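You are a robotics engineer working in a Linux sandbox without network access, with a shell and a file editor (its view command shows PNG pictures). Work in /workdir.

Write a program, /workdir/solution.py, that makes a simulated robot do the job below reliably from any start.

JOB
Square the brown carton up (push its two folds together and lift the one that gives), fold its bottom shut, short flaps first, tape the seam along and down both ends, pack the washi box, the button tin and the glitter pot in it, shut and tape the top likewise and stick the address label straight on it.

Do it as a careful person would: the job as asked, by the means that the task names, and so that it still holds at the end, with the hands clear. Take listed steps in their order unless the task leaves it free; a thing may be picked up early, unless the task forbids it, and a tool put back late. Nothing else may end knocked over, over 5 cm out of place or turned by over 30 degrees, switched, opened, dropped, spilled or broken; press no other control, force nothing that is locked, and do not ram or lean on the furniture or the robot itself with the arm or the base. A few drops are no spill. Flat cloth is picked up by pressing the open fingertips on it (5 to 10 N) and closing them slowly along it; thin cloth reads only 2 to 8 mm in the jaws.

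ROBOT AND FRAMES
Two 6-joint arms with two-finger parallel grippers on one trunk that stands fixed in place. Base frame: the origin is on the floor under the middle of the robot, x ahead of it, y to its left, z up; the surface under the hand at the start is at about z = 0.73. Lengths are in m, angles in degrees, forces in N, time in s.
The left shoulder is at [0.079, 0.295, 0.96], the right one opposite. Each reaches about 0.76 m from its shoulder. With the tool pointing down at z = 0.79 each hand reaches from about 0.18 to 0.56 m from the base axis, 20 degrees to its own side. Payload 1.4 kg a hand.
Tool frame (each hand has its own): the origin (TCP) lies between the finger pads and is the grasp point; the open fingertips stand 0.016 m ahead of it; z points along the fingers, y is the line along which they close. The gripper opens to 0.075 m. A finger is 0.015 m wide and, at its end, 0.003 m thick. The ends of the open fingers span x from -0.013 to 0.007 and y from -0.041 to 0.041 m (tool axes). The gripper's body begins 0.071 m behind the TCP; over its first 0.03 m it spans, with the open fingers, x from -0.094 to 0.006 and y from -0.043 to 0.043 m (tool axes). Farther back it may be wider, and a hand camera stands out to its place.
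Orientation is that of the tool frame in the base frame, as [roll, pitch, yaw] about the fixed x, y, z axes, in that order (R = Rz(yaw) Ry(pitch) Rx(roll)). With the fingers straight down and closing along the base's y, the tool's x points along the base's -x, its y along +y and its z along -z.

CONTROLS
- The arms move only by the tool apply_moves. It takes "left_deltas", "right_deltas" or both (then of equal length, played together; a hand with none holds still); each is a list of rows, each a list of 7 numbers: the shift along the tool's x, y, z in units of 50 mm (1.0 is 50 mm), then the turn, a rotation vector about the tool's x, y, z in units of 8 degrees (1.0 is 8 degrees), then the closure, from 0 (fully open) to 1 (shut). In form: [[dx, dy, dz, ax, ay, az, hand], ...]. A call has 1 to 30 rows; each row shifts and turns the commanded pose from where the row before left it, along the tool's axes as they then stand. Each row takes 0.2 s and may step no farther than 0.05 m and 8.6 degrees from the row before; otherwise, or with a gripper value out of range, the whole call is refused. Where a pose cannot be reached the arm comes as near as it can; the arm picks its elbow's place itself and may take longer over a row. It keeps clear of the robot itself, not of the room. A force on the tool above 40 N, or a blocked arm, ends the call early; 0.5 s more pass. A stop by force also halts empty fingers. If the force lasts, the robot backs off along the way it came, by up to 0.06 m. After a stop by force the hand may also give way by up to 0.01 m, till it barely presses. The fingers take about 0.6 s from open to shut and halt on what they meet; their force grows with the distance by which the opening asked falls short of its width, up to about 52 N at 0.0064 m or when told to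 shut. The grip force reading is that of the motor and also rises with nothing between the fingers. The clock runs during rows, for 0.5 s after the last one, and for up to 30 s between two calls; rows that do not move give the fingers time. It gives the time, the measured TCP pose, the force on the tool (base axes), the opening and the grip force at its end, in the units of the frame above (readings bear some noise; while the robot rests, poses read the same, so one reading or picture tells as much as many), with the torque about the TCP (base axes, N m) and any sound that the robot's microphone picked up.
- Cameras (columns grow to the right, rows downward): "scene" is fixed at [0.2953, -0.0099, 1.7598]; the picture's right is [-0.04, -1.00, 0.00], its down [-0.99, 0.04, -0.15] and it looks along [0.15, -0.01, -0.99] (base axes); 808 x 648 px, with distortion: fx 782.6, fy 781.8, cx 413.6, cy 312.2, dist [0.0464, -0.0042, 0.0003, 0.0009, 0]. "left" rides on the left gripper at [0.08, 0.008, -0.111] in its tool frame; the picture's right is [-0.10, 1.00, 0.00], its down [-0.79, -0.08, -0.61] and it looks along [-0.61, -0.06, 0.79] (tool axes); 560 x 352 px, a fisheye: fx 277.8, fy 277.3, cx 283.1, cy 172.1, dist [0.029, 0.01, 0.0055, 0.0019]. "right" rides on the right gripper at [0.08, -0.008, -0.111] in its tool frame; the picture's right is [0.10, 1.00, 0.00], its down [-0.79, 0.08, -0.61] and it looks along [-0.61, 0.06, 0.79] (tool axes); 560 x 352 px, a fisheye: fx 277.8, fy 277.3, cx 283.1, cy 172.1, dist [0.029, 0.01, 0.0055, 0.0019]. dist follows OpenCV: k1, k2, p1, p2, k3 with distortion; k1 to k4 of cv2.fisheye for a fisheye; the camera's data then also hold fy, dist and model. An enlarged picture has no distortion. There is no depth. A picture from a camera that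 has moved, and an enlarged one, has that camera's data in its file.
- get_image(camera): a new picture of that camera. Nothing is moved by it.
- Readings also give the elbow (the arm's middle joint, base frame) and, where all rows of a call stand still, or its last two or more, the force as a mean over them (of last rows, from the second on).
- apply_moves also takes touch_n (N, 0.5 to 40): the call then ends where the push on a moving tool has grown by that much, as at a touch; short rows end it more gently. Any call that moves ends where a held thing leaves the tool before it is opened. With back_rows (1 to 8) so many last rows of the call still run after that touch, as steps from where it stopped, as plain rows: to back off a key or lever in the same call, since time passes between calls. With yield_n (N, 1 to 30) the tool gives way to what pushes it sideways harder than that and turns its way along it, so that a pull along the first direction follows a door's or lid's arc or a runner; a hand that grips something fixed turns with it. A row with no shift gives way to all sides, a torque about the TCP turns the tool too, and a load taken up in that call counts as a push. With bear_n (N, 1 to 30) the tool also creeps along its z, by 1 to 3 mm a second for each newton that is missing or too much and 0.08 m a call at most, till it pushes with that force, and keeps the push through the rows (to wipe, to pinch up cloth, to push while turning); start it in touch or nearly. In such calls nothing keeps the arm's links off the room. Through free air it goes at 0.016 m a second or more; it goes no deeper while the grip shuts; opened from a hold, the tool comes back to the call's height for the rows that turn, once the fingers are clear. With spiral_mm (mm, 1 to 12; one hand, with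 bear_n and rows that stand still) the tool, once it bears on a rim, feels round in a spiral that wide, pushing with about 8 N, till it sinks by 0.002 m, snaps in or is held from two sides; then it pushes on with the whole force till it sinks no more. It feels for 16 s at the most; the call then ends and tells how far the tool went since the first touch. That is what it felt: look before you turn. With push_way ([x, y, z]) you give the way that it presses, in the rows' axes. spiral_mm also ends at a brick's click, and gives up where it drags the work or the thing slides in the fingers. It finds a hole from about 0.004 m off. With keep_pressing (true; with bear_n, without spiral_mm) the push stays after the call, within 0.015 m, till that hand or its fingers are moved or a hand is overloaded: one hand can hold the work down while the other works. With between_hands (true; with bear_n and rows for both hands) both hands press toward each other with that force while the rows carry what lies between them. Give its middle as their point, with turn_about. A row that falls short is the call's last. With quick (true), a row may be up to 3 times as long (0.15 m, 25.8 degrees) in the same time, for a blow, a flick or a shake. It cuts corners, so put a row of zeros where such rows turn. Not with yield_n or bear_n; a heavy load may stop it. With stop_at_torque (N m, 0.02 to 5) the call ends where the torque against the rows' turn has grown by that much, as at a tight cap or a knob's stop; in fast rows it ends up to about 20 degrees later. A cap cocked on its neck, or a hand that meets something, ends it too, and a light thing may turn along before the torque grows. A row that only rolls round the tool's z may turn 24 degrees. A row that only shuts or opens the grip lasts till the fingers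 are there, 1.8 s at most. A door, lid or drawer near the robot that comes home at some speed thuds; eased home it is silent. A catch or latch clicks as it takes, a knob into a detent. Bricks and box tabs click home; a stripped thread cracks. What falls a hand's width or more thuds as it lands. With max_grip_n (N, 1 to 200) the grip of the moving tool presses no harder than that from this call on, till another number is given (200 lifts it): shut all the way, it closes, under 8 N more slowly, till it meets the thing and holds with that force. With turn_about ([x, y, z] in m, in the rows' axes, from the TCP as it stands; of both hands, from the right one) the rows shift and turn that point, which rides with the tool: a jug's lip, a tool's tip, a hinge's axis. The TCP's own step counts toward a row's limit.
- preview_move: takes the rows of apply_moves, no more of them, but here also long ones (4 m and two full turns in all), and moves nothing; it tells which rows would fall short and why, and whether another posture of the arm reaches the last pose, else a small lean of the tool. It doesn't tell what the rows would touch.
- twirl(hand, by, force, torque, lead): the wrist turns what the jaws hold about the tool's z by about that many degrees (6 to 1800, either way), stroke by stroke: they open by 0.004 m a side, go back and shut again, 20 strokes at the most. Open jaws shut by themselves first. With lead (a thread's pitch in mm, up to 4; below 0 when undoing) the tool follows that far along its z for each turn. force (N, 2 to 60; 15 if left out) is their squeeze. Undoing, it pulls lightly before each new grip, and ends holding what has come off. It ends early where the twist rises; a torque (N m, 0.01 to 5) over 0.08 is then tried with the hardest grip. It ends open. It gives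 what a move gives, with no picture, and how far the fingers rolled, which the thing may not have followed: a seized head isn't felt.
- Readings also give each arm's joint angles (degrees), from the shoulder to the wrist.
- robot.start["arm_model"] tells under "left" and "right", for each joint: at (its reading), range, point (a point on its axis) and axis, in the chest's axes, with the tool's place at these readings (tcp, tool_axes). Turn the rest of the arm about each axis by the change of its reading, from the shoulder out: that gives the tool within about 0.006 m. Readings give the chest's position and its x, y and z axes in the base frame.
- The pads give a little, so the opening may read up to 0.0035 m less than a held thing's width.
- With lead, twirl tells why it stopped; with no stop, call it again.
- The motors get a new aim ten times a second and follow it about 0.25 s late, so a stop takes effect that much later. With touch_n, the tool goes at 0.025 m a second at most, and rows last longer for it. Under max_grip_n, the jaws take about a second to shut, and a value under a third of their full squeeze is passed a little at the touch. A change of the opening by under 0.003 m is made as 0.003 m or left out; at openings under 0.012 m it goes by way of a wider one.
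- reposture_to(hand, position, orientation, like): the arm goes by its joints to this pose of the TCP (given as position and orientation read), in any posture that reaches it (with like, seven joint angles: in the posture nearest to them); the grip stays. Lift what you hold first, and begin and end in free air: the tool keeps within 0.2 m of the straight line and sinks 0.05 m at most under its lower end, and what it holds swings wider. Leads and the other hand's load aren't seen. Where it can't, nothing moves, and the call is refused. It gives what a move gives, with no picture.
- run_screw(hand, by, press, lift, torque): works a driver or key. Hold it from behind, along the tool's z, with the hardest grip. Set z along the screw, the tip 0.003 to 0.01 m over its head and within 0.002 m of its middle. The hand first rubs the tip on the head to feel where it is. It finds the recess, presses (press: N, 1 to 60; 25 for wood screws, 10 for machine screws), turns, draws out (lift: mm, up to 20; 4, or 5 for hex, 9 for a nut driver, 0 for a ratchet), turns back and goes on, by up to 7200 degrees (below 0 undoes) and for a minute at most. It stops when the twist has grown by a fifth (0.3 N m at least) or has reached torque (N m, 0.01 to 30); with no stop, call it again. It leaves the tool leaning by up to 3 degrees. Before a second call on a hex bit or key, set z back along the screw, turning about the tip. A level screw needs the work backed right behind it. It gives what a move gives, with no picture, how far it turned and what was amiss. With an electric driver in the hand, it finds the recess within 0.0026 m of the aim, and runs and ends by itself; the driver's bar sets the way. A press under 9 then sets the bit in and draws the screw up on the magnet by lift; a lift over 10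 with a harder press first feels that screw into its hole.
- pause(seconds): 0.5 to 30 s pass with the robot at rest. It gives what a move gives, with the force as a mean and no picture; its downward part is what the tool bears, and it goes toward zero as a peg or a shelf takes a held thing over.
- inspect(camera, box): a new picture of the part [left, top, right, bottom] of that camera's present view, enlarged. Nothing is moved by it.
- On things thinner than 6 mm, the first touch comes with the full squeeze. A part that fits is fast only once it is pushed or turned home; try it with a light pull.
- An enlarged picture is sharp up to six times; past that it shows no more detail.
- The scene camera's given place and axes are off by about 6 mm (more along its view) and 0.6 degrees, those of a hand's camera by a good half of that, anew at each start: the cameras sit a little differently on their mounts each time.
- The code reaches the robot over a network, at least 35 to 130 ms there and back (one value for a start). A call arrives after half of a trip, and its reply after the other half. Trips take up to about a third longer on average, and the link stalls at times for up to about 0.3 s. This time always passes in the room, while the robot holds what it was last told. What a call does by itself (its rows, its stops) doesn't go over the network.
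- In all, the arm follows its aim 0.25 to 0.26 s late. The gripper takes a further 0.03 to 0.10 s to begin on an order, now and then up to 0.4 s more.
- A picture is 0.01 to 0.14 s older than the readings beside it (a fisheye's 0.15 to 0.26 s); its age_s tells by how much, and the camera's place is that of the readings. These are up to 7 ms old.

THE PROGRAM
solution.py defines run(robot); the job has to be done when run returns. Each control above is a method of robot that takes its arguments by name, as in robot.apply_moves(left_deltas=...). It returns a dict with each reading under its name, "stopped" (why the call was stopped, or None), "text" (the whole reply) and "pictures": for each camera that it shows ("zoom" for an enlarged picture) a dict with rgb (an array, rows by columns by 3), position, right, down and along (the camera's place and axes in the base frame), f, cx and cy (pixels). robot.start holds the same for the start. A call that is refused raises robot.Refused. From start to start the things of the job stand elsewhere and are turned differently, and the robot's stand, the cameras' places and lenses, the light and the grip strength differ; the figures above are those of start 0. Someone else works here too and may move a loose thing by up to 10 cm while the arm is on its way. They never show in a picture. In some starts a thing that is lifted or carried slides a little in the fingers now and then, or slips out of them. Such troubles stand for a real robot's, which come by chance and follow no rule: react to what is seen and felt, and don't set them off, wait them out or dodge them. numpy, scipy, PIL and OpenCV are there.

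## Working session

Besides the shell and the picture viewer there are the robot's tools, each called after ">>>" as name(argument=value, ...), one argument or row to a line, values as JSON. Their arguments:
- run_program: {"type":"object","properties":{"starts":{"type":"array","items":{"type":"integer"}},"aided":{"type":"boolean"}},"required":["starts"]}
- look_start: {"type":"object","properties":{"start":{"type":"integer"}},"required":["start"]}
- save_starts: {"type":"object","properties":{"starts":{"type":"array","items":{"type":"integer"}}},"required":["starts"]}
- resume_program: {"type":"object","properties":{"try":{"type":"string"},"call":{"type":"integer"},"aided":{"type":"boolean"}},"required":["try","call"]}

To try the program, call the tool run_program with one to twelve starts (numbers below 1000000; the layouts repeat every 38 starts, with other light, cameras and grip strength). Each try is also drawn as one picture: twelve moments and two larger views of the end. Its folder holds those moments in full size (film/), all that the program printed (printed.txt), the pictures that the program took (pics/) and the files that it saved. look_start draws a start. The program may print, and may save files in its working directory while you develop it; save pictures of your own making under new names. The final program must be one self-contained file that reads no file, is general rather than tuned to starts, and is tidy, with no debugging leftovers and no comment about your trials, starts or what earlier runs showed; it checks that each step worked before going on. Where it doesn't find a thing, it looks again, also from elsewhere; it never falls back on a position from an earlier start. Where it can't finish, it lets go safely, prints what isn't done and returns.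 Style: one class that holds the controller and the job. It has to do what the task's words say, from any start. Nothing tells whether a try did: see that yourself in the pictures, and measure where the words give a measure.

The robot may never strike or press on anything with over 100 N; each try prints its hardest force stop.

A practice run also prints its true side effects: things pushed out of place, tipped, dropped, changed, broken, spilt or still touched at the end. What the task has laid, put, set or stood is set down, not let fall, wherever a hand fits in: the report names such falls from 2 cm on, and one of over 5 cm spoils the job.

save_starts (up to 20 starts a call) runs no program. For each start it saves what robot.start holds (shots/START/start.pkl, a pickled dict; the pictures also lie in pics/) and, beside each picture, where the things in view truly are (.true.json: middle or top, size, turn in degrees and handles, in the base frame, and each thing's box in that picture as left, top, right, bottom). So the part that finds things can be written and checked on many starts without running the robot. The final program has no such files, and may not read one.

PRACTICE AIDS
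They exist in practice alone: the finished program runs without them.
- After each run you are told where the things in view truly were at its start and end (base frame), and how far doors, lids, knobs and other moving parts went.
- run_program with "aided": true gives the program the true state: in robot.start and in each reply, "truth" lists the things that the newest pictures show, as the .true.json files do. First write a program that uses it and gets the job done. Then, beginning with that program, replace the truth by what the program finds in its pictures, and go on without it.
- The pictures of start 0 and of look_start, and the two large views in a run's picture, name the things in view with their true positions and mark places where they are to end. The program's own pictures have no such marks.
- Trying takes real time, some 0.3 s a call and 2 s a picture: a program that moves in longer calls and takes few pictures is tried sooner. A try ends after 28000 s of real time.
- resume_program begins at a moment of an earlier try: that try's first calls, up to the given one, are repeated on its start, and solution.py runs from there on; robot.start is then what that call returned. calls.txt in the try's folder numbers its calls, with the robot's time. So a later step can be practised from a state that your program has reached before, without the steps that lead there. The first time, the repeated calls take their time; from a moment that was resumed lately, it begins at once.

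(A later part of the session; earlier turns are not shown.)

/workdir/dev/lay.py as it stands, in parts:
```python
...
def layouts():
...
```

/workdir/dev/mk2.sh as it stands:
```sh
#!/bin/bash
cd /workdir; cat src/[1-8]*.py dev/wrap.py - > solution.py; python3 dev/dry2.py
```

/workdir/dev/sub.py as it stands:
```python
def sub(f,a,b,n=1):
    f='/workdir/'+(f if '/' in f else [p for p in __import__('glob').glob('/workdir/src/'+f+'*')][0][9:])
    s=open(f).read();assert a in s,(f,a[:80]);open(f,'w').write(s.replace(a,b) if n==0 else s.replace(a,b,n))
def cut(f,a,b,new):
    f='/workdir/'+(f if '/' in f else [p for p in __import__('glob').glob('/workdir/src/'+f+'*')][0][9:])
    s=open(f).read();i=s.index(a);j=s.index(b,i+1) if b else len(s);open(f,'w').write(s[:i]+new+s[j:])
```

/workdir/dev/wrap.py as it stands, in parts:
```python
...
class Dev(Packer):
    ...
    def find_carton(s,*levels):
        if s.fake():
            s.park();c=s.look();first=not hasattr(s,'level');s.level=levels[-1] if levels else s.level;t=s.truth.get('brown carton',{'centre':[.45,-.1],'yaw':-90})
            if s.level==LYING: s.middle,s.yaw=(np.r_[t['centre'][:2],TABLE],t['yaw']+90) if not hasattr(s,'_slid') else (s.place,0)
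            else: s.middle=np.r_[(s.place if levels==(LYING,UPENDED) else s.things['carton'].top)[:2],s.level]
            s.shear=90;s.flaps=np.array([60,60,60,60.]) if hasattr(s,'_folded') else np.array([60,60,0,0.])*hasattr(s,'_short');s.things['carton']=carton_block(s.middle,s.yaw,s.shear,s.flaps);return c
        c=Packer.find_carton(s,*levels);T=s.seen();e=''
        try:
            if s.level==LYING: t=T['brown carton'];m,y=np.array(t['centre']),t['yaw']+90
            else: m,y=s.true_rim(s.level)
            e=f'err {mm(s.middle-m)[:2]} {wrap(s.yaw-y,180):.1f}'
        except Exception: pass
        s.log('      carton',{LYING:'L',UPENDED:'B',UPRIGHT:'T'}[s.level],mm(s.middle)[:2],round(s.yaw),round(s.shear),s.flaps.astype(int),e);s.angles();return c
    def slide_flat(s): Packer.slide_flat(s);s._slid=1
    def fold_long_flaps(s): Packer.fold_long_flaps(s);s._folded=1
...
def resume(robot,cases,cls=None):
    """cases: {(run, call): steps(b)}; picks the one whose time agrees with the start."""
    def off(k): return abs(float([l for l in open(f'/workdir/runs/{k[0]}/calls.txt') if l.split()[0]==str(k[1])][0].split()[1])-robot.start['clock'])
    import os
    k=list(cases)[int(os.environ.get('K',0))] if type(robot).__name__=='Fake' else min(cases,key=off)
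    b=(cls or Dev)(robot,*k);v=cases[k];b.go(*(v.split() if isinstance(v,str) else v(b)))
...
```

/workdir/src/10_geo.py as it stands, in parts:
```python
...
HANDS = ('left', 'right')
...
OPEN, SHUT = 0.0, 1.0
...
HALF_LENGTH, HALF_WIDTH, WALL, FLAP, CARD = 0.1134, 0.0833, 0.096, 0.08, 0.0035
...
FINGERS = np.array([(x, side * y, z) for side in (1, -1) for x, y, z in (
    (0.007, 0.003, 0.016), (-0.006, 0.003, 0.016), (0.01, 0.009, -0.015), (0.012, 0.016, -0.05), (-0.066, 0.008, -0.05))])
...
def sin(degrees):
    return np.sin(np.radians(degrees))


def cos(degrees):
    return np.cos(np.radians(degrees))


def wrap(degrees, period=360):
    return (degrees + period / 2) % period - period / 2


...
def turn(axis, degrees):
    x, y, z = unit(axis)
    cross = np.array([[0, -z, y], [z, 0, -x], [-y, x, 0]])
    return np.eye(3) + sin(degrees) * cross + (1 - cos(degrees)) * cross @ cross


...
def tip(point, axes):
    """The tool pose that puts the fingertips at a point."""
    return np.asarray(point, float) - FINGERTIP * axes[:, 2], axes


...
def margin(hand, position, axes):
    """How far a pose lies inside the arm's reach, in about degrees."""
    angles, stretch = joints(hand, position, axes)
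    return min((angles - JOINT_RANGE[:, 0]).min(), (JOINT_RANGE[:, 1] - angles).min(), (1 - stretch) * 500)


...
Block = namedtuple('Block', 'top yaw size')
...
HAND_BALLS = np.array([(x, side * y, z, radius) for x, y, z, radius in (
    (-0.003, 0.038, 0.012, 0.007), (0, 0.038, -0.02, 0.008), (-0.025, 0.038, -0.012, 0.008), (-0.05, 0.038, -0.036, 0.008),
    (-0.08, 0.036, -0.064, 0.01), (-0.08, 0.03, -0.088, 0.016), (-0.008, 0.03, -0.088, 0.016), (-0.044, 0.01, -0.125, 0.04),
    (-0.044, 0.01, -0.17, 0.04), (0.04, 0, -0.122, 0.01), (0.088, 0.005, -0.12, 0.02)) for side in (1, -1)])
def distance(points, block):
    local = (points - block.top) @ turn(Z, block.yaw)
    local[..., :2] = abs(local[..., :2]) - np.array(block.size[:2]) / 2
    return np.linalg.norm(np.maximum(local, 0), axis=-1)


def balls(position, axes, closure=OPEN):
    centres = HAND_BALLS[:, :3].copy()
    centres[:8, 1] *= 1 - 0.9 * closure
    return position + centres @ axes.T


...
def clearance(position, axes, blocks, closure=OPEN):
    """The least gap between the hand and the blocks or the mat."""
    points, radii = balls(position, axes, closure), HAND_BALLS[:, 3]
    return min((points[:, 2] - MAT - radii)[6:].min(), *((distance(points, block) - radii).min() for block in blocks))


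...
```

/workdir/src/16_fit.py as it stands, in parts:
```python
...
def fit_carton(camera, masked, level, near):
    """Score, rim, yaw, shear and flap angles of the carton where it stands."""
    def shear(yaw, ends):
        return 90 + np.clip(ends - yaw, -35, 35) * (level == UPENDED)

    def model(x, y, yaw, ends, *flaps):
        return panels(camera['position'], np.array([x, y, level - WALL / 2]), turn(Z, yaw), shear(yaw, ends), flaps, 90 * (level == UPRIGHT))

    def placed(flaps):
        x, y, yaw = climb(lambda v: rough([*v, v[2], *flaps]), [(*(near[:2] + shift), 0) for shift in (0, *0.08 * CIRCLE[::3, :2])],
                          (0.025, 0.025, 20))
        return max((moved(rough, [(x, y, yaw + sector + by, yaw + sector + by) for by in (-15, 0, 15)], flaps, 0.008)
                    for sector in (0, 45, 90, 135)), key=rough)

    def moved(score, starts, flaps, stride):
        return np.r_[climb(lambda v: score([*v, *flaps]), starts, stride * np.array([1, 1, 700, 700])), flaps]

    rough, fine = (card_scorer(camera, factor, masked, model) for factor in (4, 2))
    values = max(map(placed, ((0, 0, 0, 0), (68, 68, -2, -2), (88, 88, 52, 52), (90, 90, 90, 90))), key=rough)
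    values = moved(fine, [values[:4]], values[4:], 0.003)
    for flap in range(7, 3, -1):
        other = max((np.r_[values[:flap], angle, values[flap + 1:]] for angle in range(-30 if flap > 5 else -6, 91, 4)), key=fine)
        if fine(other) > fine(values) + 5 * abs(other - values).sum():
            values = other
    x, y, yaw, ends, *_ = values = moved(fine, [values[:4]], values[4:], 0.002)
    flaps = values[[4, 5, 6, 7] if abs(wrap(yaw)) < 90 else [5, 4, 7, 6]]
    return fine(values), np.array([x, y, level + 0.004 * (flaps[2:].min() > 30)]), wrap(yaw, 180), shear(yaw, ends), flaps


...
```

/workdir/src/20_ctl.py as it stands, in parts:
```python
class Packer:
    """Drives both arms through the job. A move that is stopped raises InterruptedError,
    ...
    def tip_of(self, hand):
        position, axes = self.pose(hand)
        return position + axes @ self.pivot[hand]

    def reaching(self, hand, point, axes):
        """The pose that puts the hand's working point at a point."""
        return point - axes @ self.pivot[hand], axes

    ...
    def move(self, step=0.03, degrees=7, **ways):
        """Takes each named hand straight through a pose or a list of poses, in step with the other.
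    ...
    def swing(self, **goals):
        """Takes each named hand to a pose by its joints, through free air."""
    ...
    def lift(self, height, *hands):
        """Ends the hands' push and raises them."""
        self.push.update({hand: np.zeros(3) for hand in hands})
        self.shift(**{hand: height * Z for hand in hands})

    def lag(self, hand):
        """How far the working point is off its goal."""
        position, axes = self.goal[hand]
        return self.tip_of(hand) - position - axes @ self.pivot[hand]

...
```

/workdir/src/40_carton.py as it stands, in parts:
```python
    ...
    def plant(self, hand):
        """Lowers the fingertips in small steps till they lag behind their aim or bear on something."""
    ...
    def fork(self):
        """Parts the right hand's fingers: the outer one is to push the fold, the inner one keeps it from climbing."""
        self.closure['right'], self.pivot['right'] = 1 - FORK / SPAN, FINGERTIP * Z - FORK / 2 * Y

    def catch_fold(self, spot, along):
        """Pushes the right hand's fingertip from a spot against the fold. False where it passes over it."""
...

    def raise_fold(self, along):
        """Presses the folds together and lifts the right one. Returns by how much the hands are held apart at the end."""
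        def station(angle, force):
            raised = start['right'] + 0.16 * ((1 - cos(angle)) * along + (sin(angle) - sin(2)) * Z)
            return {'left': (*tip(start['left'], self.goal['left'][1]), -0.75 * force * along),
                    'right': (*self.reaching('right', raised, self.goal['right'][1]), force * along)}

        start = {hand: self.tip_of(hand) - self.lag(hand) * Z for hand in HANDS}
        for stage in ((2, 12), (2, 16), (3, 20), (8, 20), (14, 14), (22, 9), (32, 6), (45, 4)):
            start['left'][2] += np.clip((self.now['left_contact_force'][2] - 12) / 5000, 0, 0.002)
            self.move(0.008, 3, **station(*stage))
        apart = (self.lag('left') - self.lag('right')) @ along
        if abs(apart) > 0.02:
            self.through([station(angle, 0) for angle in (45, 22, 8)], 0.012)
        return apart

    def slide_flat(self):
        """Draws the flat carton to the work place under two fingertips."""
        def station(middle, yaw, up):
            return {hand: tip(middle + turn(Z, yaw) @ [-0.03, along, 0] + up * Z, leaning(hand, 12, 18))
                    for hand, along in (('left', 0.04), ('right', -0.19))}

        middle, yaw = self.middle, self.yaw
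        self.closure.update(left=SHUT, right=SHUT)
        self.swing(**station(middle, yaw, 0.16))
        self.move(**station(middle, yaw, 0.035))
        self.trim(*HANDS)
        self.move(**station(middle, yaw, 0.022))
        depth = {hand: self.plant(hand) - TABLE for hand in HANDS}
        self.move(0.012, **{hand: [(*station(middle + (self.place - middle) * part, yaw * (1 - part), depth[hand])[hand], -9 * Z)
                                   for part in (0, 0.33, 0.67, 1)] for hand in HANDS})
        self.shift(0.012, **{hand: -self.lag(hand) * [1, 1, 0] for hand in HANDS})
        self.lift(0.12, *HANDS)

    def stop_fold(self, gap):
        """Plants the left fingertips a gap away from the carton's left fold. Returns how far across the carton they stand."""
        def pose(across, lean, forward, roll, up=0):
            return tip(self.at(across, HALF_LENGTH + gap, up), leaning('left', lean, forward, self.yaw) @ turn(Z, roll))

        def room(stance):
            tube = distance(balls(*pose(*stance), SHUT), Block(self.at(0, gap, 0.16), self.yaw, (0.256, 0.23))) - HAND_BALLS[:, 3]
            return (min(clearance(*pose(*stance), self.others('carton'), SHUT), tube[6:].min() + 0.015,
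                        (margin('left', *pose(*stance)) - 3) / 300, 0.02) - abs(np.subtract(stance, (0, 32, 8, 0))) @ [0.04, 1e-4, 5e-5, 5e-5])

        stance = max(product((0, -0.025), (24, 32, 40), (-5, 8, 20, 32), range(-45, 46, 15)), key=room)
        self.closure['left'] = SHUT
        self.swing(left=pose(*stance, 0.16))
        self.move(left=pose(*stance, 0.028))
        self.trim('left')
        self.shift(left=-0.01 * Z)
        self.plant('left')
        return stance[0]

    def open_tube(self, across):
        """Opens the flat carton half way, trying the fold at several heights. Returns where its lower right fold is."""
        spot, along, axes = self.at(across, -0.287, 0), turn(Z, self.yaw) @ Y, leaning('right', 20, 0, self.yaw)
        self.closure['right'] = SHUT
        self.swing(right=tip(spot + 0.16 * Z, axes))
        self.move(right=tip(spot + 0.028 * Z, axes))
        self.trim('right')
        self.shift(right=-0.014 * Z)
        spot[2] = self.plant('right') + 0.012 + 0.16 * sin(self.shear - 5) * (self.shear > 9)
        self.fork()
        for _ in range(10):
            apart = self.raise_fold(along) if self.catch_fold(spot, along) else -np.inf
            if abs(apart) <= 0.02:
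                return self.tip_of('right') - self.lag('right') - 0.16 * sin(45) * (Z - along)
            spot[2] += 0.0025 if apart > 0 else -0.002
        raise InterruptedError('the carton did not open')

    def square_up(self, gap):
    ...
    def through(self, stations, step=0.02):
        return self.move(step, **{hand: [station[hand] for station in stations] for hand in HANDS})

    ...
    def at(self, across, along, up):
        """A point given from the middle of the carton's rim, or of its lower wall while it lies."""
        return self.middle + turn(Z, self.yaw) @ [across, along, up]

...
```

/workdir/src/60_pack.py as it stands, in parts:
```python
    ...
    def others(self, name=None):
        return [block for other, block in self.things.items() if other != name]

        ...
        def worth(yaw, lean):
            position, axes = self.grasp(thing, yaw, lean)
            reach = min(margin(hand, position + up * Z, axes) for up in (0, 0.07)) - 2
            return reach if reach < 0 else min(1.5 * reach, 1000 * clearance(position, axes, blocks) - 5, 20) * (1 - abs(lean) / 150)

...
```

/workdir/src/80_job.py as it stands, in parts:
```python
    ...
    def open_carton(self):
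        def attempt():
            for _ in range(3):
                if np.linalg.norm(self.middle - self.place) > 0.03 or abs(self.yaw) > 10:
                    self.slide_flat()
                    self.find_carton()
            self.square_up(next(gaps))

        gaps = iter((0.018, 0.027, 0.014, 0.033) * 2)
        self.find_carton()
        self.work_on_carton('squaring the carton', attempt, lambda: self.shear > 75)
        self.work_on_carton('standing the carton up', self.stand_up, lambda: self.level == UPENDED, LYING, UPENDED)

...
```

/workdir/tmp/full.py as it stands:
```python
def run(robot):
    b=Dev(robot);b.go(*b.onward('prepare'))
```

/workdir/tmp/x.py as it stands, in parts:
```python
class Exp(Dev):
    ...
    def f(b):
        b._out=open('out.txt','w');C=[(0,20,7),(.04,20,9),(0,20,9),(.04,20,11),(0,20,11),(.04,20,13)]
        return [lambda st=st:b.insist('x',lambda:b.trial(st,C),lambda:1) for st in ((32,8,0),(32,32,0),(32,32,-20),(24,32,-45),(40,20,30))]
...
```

>>> resume_program(
  try="097_start73",
  call=67,
  aided=true,
)

```text
start 73: the program ran to its end; ended at 608 s after 424 calls; force stops 1, the hardest at 40 N; side effects: none; picture: runs/103_start73/film.png
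truly, at the start (base frame, m): brown carton middle [0.433, -0.107, 0.732], turned -63.0 degrees; washi box middle [0.671, 0.209, 0.75], turned 91.0 degrees; brown carton inside top [0.396, -0.126, 0.813], turned -63.0 degrees; button tin middle [0.59, 0.157, 0.752], turned 104.0 degrees; glitter pot middle [0.583, 0.247, 0.761], turned 94.0 degrees; address label middle [0.47, 0.194, 0.811], turned 94.0 degrees; label feeder middle [0.444, 0.192, 0.773], turned 94.0 degrees; brown carton left bottom flap middle [0.344, -0.118, 0.738], turned to 0.0 degrees (shut 90.0, open 0.0); brown carton front bottom flap middle [0.354, -0.147, 0.732], turned to 0.0 degrees (shut 90.0, open 0.0); brown carton left wall middle [0.42, -0.08, 0.738], turned to 2.0 degrees (shut 90.0, open 0.0); card mat middle [0.541, 0.199, 0.733], turned 94.0 degrees; brown carton left top flap middle [0.496, -0.042, 0.738], turned to 0.0 degrees (shut 90.0, open 0.0); brown carton back bottom flap middle [0.426, -0.29, 0.741], turned to 0.0 degrees (shut 90.0, open 0.0); brown carton front top flap middle [0.513, -0.067, 0.732], turned to 0.0 degrees (shut 90.0, open 0.0); brown carton back wall middle [0.505, -0.25, 0.741], turned to 178.0 degrees (shut 90.0, open 0.0); brown carton back top flap middle [0.585, -0.21, 0.741], turned to 0.0 degrees (shut 90.0, open 0.0)
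truly, at the end (base frame, m): brown carton middle [0.52, -0.102, 0.732], turned -72.0 degrees; washi box middle [0.671, 0.209, 0.75], turned 91.0 degrees; brown carton inside top [0.48, -0.115, 0.813], turned -72.0 degrees; button tin middle [0.59, 0.157, 0.752], turned 104.0 degrees; glitter pot middle [0.583, 0.247, 0.761], turned 94.0 degrees; address label middle [0.47, 0.194, 0.811], turned 94.0 degrees; label feeder middle [0.444, 0.192, 0.773], turned 94.0 degrees; card mat middle [0.541, 0.199, 0.733], turned 94.0 degrees
truly, parts that move: brown carton left bottom flap turns from 90 (shut) to 0 (open) degrees: 0 at the start, -0.3 to 0.1 on the way, -0.3 at the end; brown carton front bottom flap turns from 90 (shut) to 0 (open) degrees: 0 at the start, 0 to 0.8 on the way, 0.6 at the end; brown carton left wall turns from 90 (shut) to 0 (open) degrees: 2 at the start, 2 to 8.4 on the way, 2 at the end; brown carton left top flap turns from 90 (shut) to 0 (open) degrees: 0 at the start, 0 to 0.1 on the way, 0.1 at the end; brown carton back bottom flap turns from 90 (shut) to 0 (open) degrees: 0 at the start, -0.2 to 0.2 on the way, -0.2 at the end; brown carton front top flap turns from 90 (shut) to 0 (open) degrees: 0 at the start, 0 to 0.1 on the way, 0.1 at the end; brown carton back wall turns from 90 (shut) to 0 (open) degrees: 178 at the start, 171.6 to 178 on the way, 178 at the end; brown carton back top flap turns from 90 (shut) to 0 (open) degrees: 0 at the start, -1.7 to 0.2 on the way, -1.1 at the end
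```

```bash
cd /workdir && cat runs/103_start73/out.txt; grep -B1 "trial:sw r" runs/103_start73/log.txt | grep plant | cut -c1-90; grep trouble runs/103_start73/log.txt
```

```text
(32, 8, 0) 0 20 7 h5.0 19/9:2.0 23/10:2.0 23/15:2.0 24/18:2.0 26/23:2.0
(32, 8, 0) 0.04 20 9 h6.6 19/11:2.0 20/10:2.0 21/16:2.0 22/20:2.0 26/22:2.0
(32, 8, 0) 0 20 9 h6.3 15/9:2.0 19/10:2.0 23/20:2.0 21/18:8.4
(32, 8, 0) 0.04 20 11 h11.4 19/10:2.2 18/15:7.1
(32, 8, 0) 0 20 11 h9.4 22/9:2.2 17/11:7.5
(32, 8, 0) 0.04 20 13 h11.9 20/7:2.0 17/10:7.0
(32, 32, 0) 0 20 7 h5.6
(32, 32, 0) 0.04 20 9 h8.6
(32, 32, 0) 0 20 9 h7.5
(32, 32, 0) 0.04 20 11 h11.6
(32, 32, 0) 0 20 11 h9.6
(32, 32, 0) 0.04 20 13 over
(32, 32, -20) 0 20 7 h6.7
(32, 32, -20) 0.04 20 9 h9.2
(32, 32, -20) 0 20 9 h8.8
(32, 32, -20) 0.04 20 11 h12.1
(32, 32, -20) 0 20 11 h11.9
(32, 32, -20) 0.04 20 13 h12.7 29/6:2.0 19/10:3.9 20/18:8.2
(40, 20, 30) 0 20 7 h7.3 16/10:2.0 19/19:2.0 19/19:2.0 24/18:2.0 26/22:2.0
(40, 20, 30) 0.04 20 9 h11.0 slip
(40, 20, 30) 0 20 9 h9.8 14/9:2.0 17/11:2.0 18/17:2.0 21/24:2.1 20/23:2.1
(40, 20, 30) 0.04 20 11 h12.1 slip
(40, 20, 30) 0 20 11 h11.1 slip
(40, 20, 30) 0.04 20 13 h15.0 slip
 78 112 plant:sh l [443 -23 736] e [ 0 -2  6] [-1  0  0] F [-6  8 13] o 0 m 66 
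188 244 plant:sh l [464  -8 739] e [ 0 -2  6] [-1 -1  0] F [-12  10  23] o 0 m 60 
274 344 plant:sh l [461   3 738] e [ 0 -3  5] [-1  0  0] F [-12  10  22] o 0 m 42 
366 454 plant:sh l [466  14 736] e [ 1 -1  3] [0 0 0] F [-18  14  24] o 0 m 17 
401 497 plant:sh l [462  21 739] e [ 1 -3  6] [-1  0 -1] F [-11   9  19] o 0 m 58 
      trouble x stopped in row 11 (left hand): the force on the tool passed its limit 
```

```bash
cd /workdir && dev/lg2 103_start73 185 345 110 | grep " l \[" | grep -v park | cut -c1-84 | awk 'NR<=12 || (NR>28 && NR<60)'; dev/lg2 103_start73 420 470 110 | grep "trial:mo\|wall"| sed 's/B .* T \[[^]]*\]//' | cut -c1-84 | sed -n '14,22p;44,56p'
```

```text
185 242 plant:sh l [465 -8 743] e [0 -2 1] [0 -1 0] F [-2 2 3] o 0 m 60 
186 243 plant:sh l [465 -8 741] e [1 -2 2] [0 -1 0] F [-5 4 8] o 0 m 60 
187 243 plant:sh l [465 -8 740] e [0 -2 4] [0 -1 0] F [-8 6 13] o 0 m 60 
188 244 plant:sh l [464 -8 739] e [0 -2 6] [-1 -1 0] F [-12 10 23] o 0 m 60 
208 267 trial:mo l [463 -12 740] e [-1 -3 5] [-1 0 -1] F [-14 20 22] o 0 m 61 
209 269 trial:mo l [463 -9 739] e [0 -1 4] [0 0 0] F [-9 11 22] o 0 m 60 
210 270 trial:mo l [464 -8 739] e [-1 -2 6] [-1 0 0] F [-12 10 24] o 0 m 60 
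219 280 trial:mo l [463 -12 740] e [-1 -3 5] [-1 0 -1] F [-14 19 21] o 0 m 61 
220 281 trial:mo l [464 -9 739] e [0 -1 4] [-1 0 0] F [-15 13 22] o 0 m 60 
221 282 trial:mo l [464 -8 739] e [0 -2 6] [-1 0 0] F [-12 11 23] o 0 m 60 
230 292 trial:mo l [463 -12 740] e [-1 -4 5] [-1 0 -1] F [-14 20 23] o 0 m 61 
231 294 trial:mo l [464 -9 739] e [0 -1 4] [-1 0 -1] F [-13 13 23] o 0 m 60 
274 344 plant:sh l [461 3 738] e [0 -3 5] [-1 0 0] F [-12 10 22] o 0 m 42 
294 368 trial:mo l [460 -1 740] e [-1 -3 5] [-1 0 -1] F [-15 20 22] o 0 m 41 
295 370 trial:mo l [461 2 739] e [0 -1 4] [-1 0 0] F [-16 14 22] o 0 m 42 
296 370 trial:mo l [461 2 738] e [0 -3 5] [-1 0 -1] F [-15 11 24] o 0 m 42 
305 381 trial:mo l [460 -1 740] e [-1 -3 5] [-1 0 -1] F [-18 19 23] o 0 m 41 
306 382 trial:mo l [461 1 738] e [0 -1 3] [0 0 0] F [-14 14 25] o 0 m 42 
307 383 trial:mo l [461 2 738] e [0 -3 5] [-1 0 0] F [-14 11 26] o 0 m 42 
316 393 trial:mo l [460 -1 740] e [-1 -3 5] [-1 0 -1] F [-18 22 25] o 0 m 41 
317 395 trial:mo l [460 2 738] e [0 -1 3] [-1 0 -1] F [-12 13 24] o 0 m 42 
318 396 trial:mo l [461 2 739] e [0 -3 6] [-1 0 -1] F [-12 10 22] o 0 m 42 
327 406 trial:mo l [460 -1 740] e [-1 -3 5] [-1 0 -1] F [-17 21 24] o 0 m 40 
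328 408 trial:mo l [461 1 738] e [0 -1 3] [0 0 0] F [-17 17 26] o 0 m 41 
329 408 trial:mo l [461 2 738] e [0 -3 5] [-1 0 0] F [-12 10 22] o 0 m 42 
338 419 trial:mo l [460 -1 740] e [-1 -3 6] [-1 0 -1] F [-17 20 21] o 0 m 41 
339 420 trial:mo l [460 1 739] e [0 -1 4] [0 0 0] F [-15 15 24] o 0 m 42 
340 421 trial:mo l [461 2 738] e [0 -3 5] [-1 0 -1] F [-14 11 24] o 0 m 42 
426 527 trial:mo l [477 16 743] e [9 -7 10] [-2 -2 0] F [-11 19 9] o 0 m 58 
426 527 trial:mo r [609 -321 758] e [14 8 4] [0 -3 1] F [0 -18 1] o 0 m 24 
wall 2  [0.47,-0.095,0.82] -67.0 3
427 528 trial:mo l [476 15 744] e [8 -8 11] [-2 -2 0] F [-8 23 10] o 0 m 56 
427 528 trial:mo r [611 -319 760] e [16 11 5] [1 -3 1] F [0 -22 1] o 0 m 24 
wall 2  [0.47,-0.095,0.82] -67.0 4
428 531 trial:mo l [478 20 741] e [10 -3 8] [-1 -2 0] F [-2 5 10] o 0 m 60 
428 531 trial:mo r [606 -336 743] e [10 -5 5] [-1 -2 -1] F [-8 -1 0] o 0 m 24 
wall 2  [0.469,-0.099,0.815] -68.0 1
wall 2  [0.475,-0.103,0.819] -69.0 3
452 558 trial:mo l [482 8 743] e [8 -6 10] [-2 -2 0] F [-6 14 9] o 0 m 60 
452 558 trial:mo r [610 -334 759] e [12 5 3] [0 -3 0] F [8 -15 -1] o 0 m 20 
wall 2  [0.476,-0.103,0.819] -68.0 3
453 559 trial:mo l [481 7 744] e [8 -7 11] [-2 -2 0] F [-7 17 8] o 0 m 59 
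453 559 trial:mo r [612 -331 759] e [14 9 2] [1 -3 0] F [11 -21 -1] o 0 m 20 
wall 2  [0.477,-0.103,0.819] -68.0 3
454 561 trial:mo l [481 6 744] e [8 -8 11] [-2 -2 0] F [-5 18 9] o 0 m 58 
454 561 trial:mo r [614 -328 761] e [16 12 4] [1 -4 1] F [6 -22 1] o 0 m 21 
wall 2  [0.477,-0.102,0.82] -68.0 3
455 564 trial:mo l [482 12 741] e [8 -2 8] [-2 -2 1] F [-5 6 11] o 0 m 63 
455 564 trial:mo r [607 -343 746] e [8 -3 6] [-1 -2 -1] F [-10 1 2] o 0 m 20 
wall 2  [0.475,-0.106,0.813] -70.0 0
```

```bash
cd /workdir && cat > tmp/e.py <<'E'
exec(open('/workdir/dev/sub.py').read())
cut('40',"        def room(stance):","        self.closure['left'] = SHUT\n        self.swing(left=pose(*stance",'''        def worth(stance):
            position, axes = pose(*stance)
            tube = distance(balls(position, axes, SHUT), Block(self.at(0, gap, 0.16), self.yaw, (0.256, 0.23))) - HAND_BALLS[:, 3]
            _, back, up = (FINGERS[FINGERS[:, 2] > 0] @ axes.T @ turn(Z, self.yaw)).T
            off_fold = abs(up - up.min() - CARD)[back < back.min() + 0.002].max()
            return (min(clearance(position, axes, self.others('carton'), SHUT), tube[6:].min() + 0.015, (margin('left', position, axes) - 3) / 300, 0.018)
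                    - 2 * off_fold - abs(np.subtract(stance, (0, 32, 8, 0))) @ [0.04, 1e-4, 1e-4, 1e-4])

        stance = max(product((0, -0.025, 0.025), (24, 32, 40), (-17, -5, 8, 20, 32), range(-45, 46, 15)), key=worth)
''')
sub('40','''    def slide_flat(self):
        """Draws the flat carton to the work place under two fingertips."""''','''    def slide_flat(self, place):
        """Draws the flat carton to a place under two fingertips."""''')
sub('40',"station(middle + (self.place - middle) * part","station(middle + (place - middle) * part")
sub('80','''                if np.linalg.norm(self.middle - self.place) > 0.03 or abs(self.yaw) > 10:
                    self.slide_flat()''','''                if self.shear < 20 and (np.linalg.norm(self.middle - place) > 0.025 or abs(self.yaw) > 10):
                    self.slide_flat(place)''')
sub('80',"        gaps = iter(","        place = np.r_[min(max(self.edge + 0.08, 0.415), self.place[0]), self.place[1:]]\n        gaps = iter(")
sub('dev/wrap.py',"def slide_flat(s): Packer.slide_flat(s);s._slid=1","def slide_flat(s,p): Packer.slide_flat(s,p);s._slid=p")
sub('dev/wrap.py',"else (s.place,0)","else (s._slid,0)")
cut('40','    def raise_fold(','    def slide_flat(','''    def raise_fold(self, along, most):
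        """Presses the folds together and lifts the right one. Returns by how much the hands are held apart at the end."""
        def station(angle, force):
            raised = start['right'] + 0.16 * ((1 - cos(angle)) * along + (sin(angle) - sin(2)) * Z)
            return {'left': (*tip(start['left'], self.goal['left'][1]), -0.75 * force * along),
                    'right': (*self.reaching('right', raised, self.goal['right'][1]), force * along)}

        start = {hand: self.tip_of(hand) - self.lag(hand) * Z for hand in HANDS}
        for angle, force in ((2, 10), (5, 12), (8, 0.8 * most), (9, most), (14, 14), (22, 9), (32, 6), (45, 4)):
            start['left'][2] += np.clip((self.now['left_contact_force'][2] - 11) / 4000, -0.001, 0.003)
            self.move(0.008, 3, **station(angle, force))
            apart = (self.lag('left') - self.lag('right')) @ along
            if not -0.03 < apart < 0.012:
                self.through([station(lower, 0) for lower in np.linspace(angle, 8, 3)], 0.012)
                return np.sign(apart)
        return 0

''')
sub('40','''Returns by how much the hands are held apart at the end."""''','''

        Returns 0 where the carton has opened, 1 where it stayed flat and -1 where the finger slipped over it."""'''.lstrip(' '))
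sub('40',"lifts the right one. \n","lifts the right one.\n")
cut('40',"        spot[2] = self.plant('right')","        raise InterruptedError('the carton did not open')",'''        spot[2] = self.plant('right') + 0.012 + 0.16 * sin(self.shear - 5) * (self.shear > 9)
        self.lift(0.04, 'right')
        self.fork()
        for attempt in range(8):
            higher = self.raise_fold(along, min(19 + 2 * attempt, 25)) if self.catch_fold(spot, along) else -1
            if not higher:
                return self.tip_of('right') - self.lag('right') - 0.16 * sin(45) * (Z - along)
            spot[2] += higher * max(0.0025 - 0.0005 * attempt, 0.001)
''')
E
python3 tmp/e.py; cat > tmp/t.py <<'E'
exec(open('/workdir/dev/lay.py').read())
class E(Exception):pass
for s,d in layouts():
    p=Packer.__new__(Packer);p.things=dict(d['things']);p.place=d['place'];p.yaw=0;p.middle=np.r_[min(max(d['edge'] + 0.08, 0.415), p.place[0]), p.place[1:]];p.closure={}
    def sw(**k):
        import sys;f=sys._getframe(1).f_locals;st=f['stance'];print(s,*st,'c',round(1000*clearance(*f['pose'](*st),p.others('carton'),SHUT)),end=' | ');raise E
    p.swing=sw
    try:p.stop_fold(.018)
    except E:pass
E
python3 tmp/t.py
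```

```text
0 0 32 8 -15 c 26 | 1 0 32 8 -15 c 26 | 2 0 32 20 0 c 24 | 3 -0.025 32 32 0 c 23 | 4 -0.025 24 8 0 c 7 | 5 -0.025 32 20 0 c 20 | 6 0 32 20 0 c 24 | 7 -0.025 32 20 0 c 20 | 8 0 32 8 -15 c 26 | 9 0 32 8 -15 c 25 | 10 0 32 8 -15 c 26 | 11 0 32 20 0 c 26 | 12 -0.025 32 32 0 c 30 | 13 0 32 20 0 c 21 | 14 0 32 20 0 c 21 | 15 0 32 20 0 c 24 | 16 0 32 8 -15 c 26 | 17 -0.025 32 20 0 c 25 | 18 0 32 8 -15 c 25 | 19 0 32 20 0 c 22 | 20 -0.025 24 32 -30 c 16 | 21 0.025 32 8 -15 c 25 | 22 0 32 8 -15 c 26 | 23 0 32 20 0 c 28 | 24 0 32 8 -15 c 26 | 25 0 32 8 -15 c 26 | 26 0 32 8 -15 c 26 | 27 -0.025 32 32 0 c 24 | 28 -0.025 32 32 0 c 20 | 29 -0.025 24 32 -30 c 17 | 30 0 32 8 -15 c 26 | 31 -0.025 32 32 0 c 27 | 32 0 32 8 -15 c 26 | 33 -0.025 32 32 -15 c 17 | 34 0.025 24 8 -15 c 13 | 35 0 32 8 -15 c 23 | 36 0 32 8 -15 c 26 | 37 0 32 8 -15 c 26 | 
```

```bash
cd /workdir && cat > tmp/e.py <<'E'
exec(open('/workdir/dev/sub.py').read())
cut('40',"        def worth(stance):","        self.closure['left'] = SHUT\n        self.swing(left=pose(*stance",'''        def room(stance):
            tube = distance(balls(*pose(*stance), SHUT), Block(self.at(0, gap, 0.16), self.yaw, (0.256, 0.23))) - HAND_BALLS[:, 3]
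            return (min(clearance(*pose(*stance), self.others('carton'), SHUT), tube[6:].min() + 0.015,
                        (margin('left', *pose(*stance)) - 3) / 300, 0.018) - abs(np.subtract(stance, (0, 32, 8, 0))) @ [0.04, 1e-4, 1e-4, 1e-4])

        stance = max(product((0, -0.025, 0.025), (24, 32, 40), (8, 20, 32), (0, -15, -30)), key=room)
''')
# long flaps cannot be shut while a short one is open
sub('16','''        other = max((np.r_[values[:flap], angle, values[flap + 1:]] for angle in range(-30 if flap > 5 else -6, 91, 4)), key=fine)''',
'''        angles = range(-30, 20 if values[4:6].max() < 20 else 91, 4) if flap > 5 else range(-6, 91, 4)
        other = max((np.r_[values[:flap], angle, values[flap + 1:]] for angle in angles), key=fine)''')
E
python3 tmp/e.py; python3 tmp/t.py; echo; grep -h -A3 "spread_lo:sw l" runs/0[89]*/log.txt | wc -l; for f in $(grep -l spread_lo runs/0[789]*/log.txt); do echo -n "$f "; grep -B3 -A9 "spread_lo:sw l" $f | grep wall | sed 's/T \[[^]]*\]//; s/  */ /g' | sed -n '1p;$p' | tr '\n' ' '; echo; done | cut -c6-170
```

```text
0 0 32 8 0 c 34 | 1 0 32 8 0 c 34 | 2 0 32 20 0 c 24 | 3 -0.025 32 32 0 c 23 | 4 -0.025 24 20 0 c 12 | 5 0.025 32 8 0 c 21 | 6 0 32 20 0 c 24 | 7 -0.025 32 20 0 c 20 | 8 0 32 8 0 c 34 | 9 0 32 8 0 c 34 | 10 0 32 8 0 c 34 | 11 -0.025 32 8 0 c 21 | 12 -0.025 32 32 0 c 30 | 13 0 32 20 0 c 21 | 14 0 32 20 0 c 21 | 15 0 32 20 0 c 24 | 16 0 32 8 0 c 34 | 17 0.025 32 8 0 c 23 | 18 0 32 8 0 c 21 | 19 -0.025 32 8 0 c 23 | 20 -0.025 24 32 -30 c 16 | 21 0.025 32 8 -15 c 25 | 22 0 32 8 0 c 34 | 23 -0.025 32 8 0 c 30 | 24 0 32 8 0 c 34 | 25 0 32 8 0 c 34 | 26 0 32 8 0 c 34 | 27 -0.025 32 32 0 c 24 | 28 -0.025 32 32 0 c 20 | 29 -0.025 24 32 -30 c 17 | 30 0 32 8 0 c 34 | 31 -0.025 32 32 0 c 27 | 32 0 32 8 0 c 34 | 33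 -0.025 32 32 -15 c 17 | 34 0.025 24 8 -15 c 13 | 35 0 32 8 0 c 34 | 36 0 32 8 0 c 34 | 37 0 32 8 0 c 34 | 
24
070_start22/log.txt  wall 90 B [90,90,90,90] [0.425,-0.152,0.738] 108.0 90  wall 90 B [90,90,90,90] [0.425,-0.152,0.738] 108.0 90 
076_start13/log.txt  wall 83 B [0,0,1,1] [0.42,-0.15,0.901] -93.0 90  wall 85 B [0,0,-1,-2] [0.416,-0.155,0.901] -90.0 90 
077_start0/log.txt  wall 89 B [0,0,0,1] [0.461,-0.143,0.901] -91.0 90  wall 86 B [0,0,-1,-4] [0.456,-0.136,0.901] -85.0 90 
077_start13/log.txt  wall 80 B [0,0,0,0] [0.443,-0.133,0.901] -93.0 90  wall 86 B [0,0,-1,-2] [0.438,-0.148,0.901] -88.0 90 
077_start22/log.txt  wall 86 B [0,0,1,1] [0.46,-0.14,0.901] -89.0 90  wall 71 B [-2,0,1,-2] [0.459,-0.132,0.904] -2.0 92 
077_start5/log.txt  wall 90 B [0,0,0,-1] [0.399,-0.174,0.901] -87.0 90  wall 88 B [0,0,-2,-5] [0.396,-0.177,0.901] -81.0 90 
085_start0/log.txt  wall 90 B [90,90,90,90] [0.465,-0.15,0.738] 109.0 90  wall 90 B [90,90,90,90] [0.465,-0.15,0.738] 109.0 90 
085_start22/log.txt  wall 90 B [90,90,90,90] [0.459,-0.152,0.738] 109.0 90  wall 90 B [90,90,90,90] [0.459,-0.152,0.738] 109.0 90 
085_start5/log.txt  wall 48 B [4,4,-2,-1] [0.389,-0.16,0.901] -18.0 90  wall 55 B [4,4,-4,-5] [0.397,-0.163,0.901] -20.0 90 
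087_start31/log.txt  wall 90 B [90,90,90,90] [0.464,-0.213,0.738] 110.0 90  wall 90 B [90,90,90,90] [0.464,-0.213,0.738] 110.0 90 
097_start71/log.txt  wall 87 B [0,0,0,1] [0.459,-0.137,0.901] -92.0 90  wall 81 B [-1,0,-1,-1] [0.465,-0.084,0.901] -35.0 90 
```

```bash
cd /workdir && S=27 dev/mk2.sh < tmp/full.py | tail -3; S=0 dev/mk2.sh < tmp/full.py | tail -2; cat > tmp/r.py <<'E'
def run(robot):
    resume(robot,{('097_start65',296):'pack_goods',('097_start73',315):'pack_goods'})
E
dev/mk2.sh < tmp/r.py | tail -2
```

```text
[710 138 764]
STOP the washi box is not in the carton
dry ok 333 calls 693 s
label left 0 0 20 -1 [ 462 -150] [215.   1.  70.]
dry ok 438 calls 890 s
eased call 131 left 6 [17. 66. 14. 75. 91. 87.] 1.034
dry ok 132 calls 258 s
```

>>> resume_program(
  try="097_start65",
  call=296,
  aided=true,
)

```text
start 65: the program ran to its end; ended at 998 s after 197 calls; force stops 0; side effects: none; picture: runs/104_start65/film.png
truly, at the start (base frame, m): brown carton middle [0.496, -0.191, 0.732], turned -81.0 degrees; washi box middle [0.71, 0.138, 0.75], turned 107.0 degrees; brown carton inside top [0.455, -0.198, 0.813], turned -81.0 degrees; button tin middle [0.646, 0.067, 0.752], turned 120.0 degrees; glitter pot middle [0.615, 0.151, 0.761], turned 110.0 degrees; address label middle [0.521, 0.069, 0.811], turned 110.0 degrees; label feeder middle [0.496, 0.06, 0.773], turned 110.0 degrees; brown carton left bottom flap middle [0.408, -0.176, 0.738], turned to 0.0 degrees (shut 90.0, open 0.0); brown carton front bottom flap middle [0.409, -0.206, 0.732], turned to 0.0 degrees (shut 90.0, open 0.0); brown carton left wall middle [0.491, -0.162, 0.738], turned to 2.0 degrees (shut 90.0, open 0.0); brown carton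 back bottom flap middle [0.435, -0.364, 0.741], turned to 0.0 degrees (shut 90.0, open 0.0); brown carton back wall middle [0.522, -0.349, 0.741], turned to 178.0 degrees (shut 90.0, open 0.0); card mat middle [0.588, 0.093, 0.733], turned 110.0 degrees; brown carton left top flap middle [0.575, -0.148, 0.738], turned to 0.0 degrees (shut 90.0, open 0.0); brown carton front top flap middle [0.584, -0.177, 0.732], turned to 0.0 degrees (shut 90.0, open 0.0); brown carton back top flap middle [0.61, -0.335, 0.741], turned to 0.0 degrees (shut 90.0, open 0.0)
truly, at the end (base frame, m): brown carton middle [0.334, -0.336, 0.78], turned 85.0 degrees; washi box middle [0.387, -0.382, 0.751], turned 81.0 degrees; brown carton inside top [0.415, -0.343, 0.738], turned 85.0 degrees; button tin middle [0.398, -0.291, 0.753], turned -141.0 degrees; glitter pot middle [0.45, -0.357, 0.761], turned -98.0 degrees; address label middle [0.538, 0.068, 0.811], turned 114.0 degrees; label feeder middle [0.514, 0.058, 0.773], turned 114.0 degrees
truly, parts that move: brown carton left bottom flap turns from 90 (shut) to 0 (open) degrees: 0 at the start, 0 to 134.7 on the way, 89.9 at the end; brown carton front bottom flap turns from 90 (shut) to 0 (open) degrees: 0 at the start, -1.5 to 90.3 on the way, 90.2 at the end; brown carton left wall turns from 90 (shut) to 0 (open) degrees: 2 at the start, 2 to 135 on the way, 88.7 at the end; brown carton back bottom flap turns from 90 (shut) to 0 (open) degrees: 0 at the start, -21.8 to 90.3 on the way, 90.2 at the end; brown carton back wall turns from 90 (shut) to 0 (open) degrees: 178 at the start, 45 to 178 on the way, 91.3 at the end; brown carton left top flap turns from 90 (shut) to 0 (open) degrees: 0 at the start, -0.2 to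 0 on the way, -0.2 at the end; brown carton front top flap turns from 90 (shut) to 0 (open) degrees: 0 at the start, -12.3 to 10.6 on the way, -0.2 at the end; brown carton back top flap turns from 90 (shut) to 0 (open) degrees: 0 at the start, -3.4 to 11.1 on the way, -0.6 at the end
```

```bash
cd /workdir && dev/sm 104_start65 "^ (trouble|packed|recover|draw|thing .* fish)|stopped|out of|draw_near" 130
```

```text
 thing button fishe [675 50] 0.81 err [17 -18 0] 
 draw near button tin right [675 50 768] 0
312 622 draw_near:tr r [699 7 793] e [0 0 -1] [0 0 0] F [-9 -4 3] o 0 m 21 
313 626 draw_near:mo r [688 37 758] e [5 1 4] [1 -2 0] F [-9 -4 2] o 0 m 8 
 drawn [653 72 768] 0
 thing button fishe [668 59] 0.6 err [13 -14 0] 
 thing button fishe [404 -135] 0.9 err [2 -11 0] 
 thing button fishe [404 -135] 0.84 err [2 -11 0] 
 thing button fishe [384 -294] 0.08 err [-17 -6 1] 
 packed button tin True
 thing glitte fishe [634 149] 0.75 err [9 -2 0] 
 thing glitte fishe [392 -121] 0.62 err [-7 1 0] 
 thing glitte fishe [392 -122] 0.65 err [-7 0 0] 
 thing glitte fishe [442 -358] 0.89 err [-13 -6 2] 6
 packed glitter pot True
 draw near washi box left [717 140 764] -70
424 852 draw_near:tr l [763 189 788] e [0 1 -2] [1 0 0] F [-7 1 2] o 0 m 18 
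425 856 draw_near:mo l [720 172 749] e [-1 -1 -1] [0 0 0] F [-2 0 3] o 0 m 25 
 drawn [705 111 764] -59
 draw near washi box left [705 111 764] -59
432 878 draw_near:tr l [755 142 787] e [1 1 -3] [0 0 0] F [6 -1 0] o 0 m 19 
433 882 draw_near:mo l [728 119 757] e [6 -3 7] [-1 -2 0] F [-11 1 2] o 0 m 14 
 drawn [681 87 764] -42
 thing washi fishe [705 68] 0.76 err [21 -21 0] 
 thing washi fishe [708 69] 0.68 err [24 -20 0] 1 
 thing washi fishe [369 -134] 0.93 err [-7 3 0] 2 
 thing washi fishe [370 -133] 0.91 err [-6 4 0] 1 
 thing washi fishe [376 -390] 0.78 err [-11 -8 1] -1 
 packed washi box True
```

```bash
cd /workdir && wc -l src/*.py && cat tmp/full.py && cat dev/mk2.sh && cat dev/keep.sh && ls runs | tail -20
```

```text
  219 src/10_geo.py
   63 src/15_vis.py
  285 src/16_fit.py
  141 src/20_ctl.py
  133 src/30_see.py
  289 src/40_carton.py
  192 src/50_tape.py
  215 src/60_pack.py
  123 src/70_label.py
  143 src/80_job.py
 1803 total
def run(robot):
    b=Dev(robot);b.go(*b.onward('prepare'))
#!/bin/bash
cd /workdir; cat src/[1-8]*.py dev/wrap.py - > solution.py; python3 dev/dry2.py
#!/bin/bash
# copy the pictures and look records of new runs to data/
cd /workdir; mkdir -p data
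for d in runs/*; do b=$(basename $d); [ -s $d/looks.pkl ] && [ -d $d/pics ] && [ ! -d data/$b ] && { mkdir data/$b; cp $d/looks.pkl $d/pics/* data/$b/; }; done; du -sh data
092_start0
093_start9
094_start0
095_start9
096_start9
097_start41
097_start42
097_start61
097_start65
097_start66
097_start68
097_start71
097_start73
098_start41
099_start66
100_start41
101_start41
102_start73
103_start73
104_start65
```

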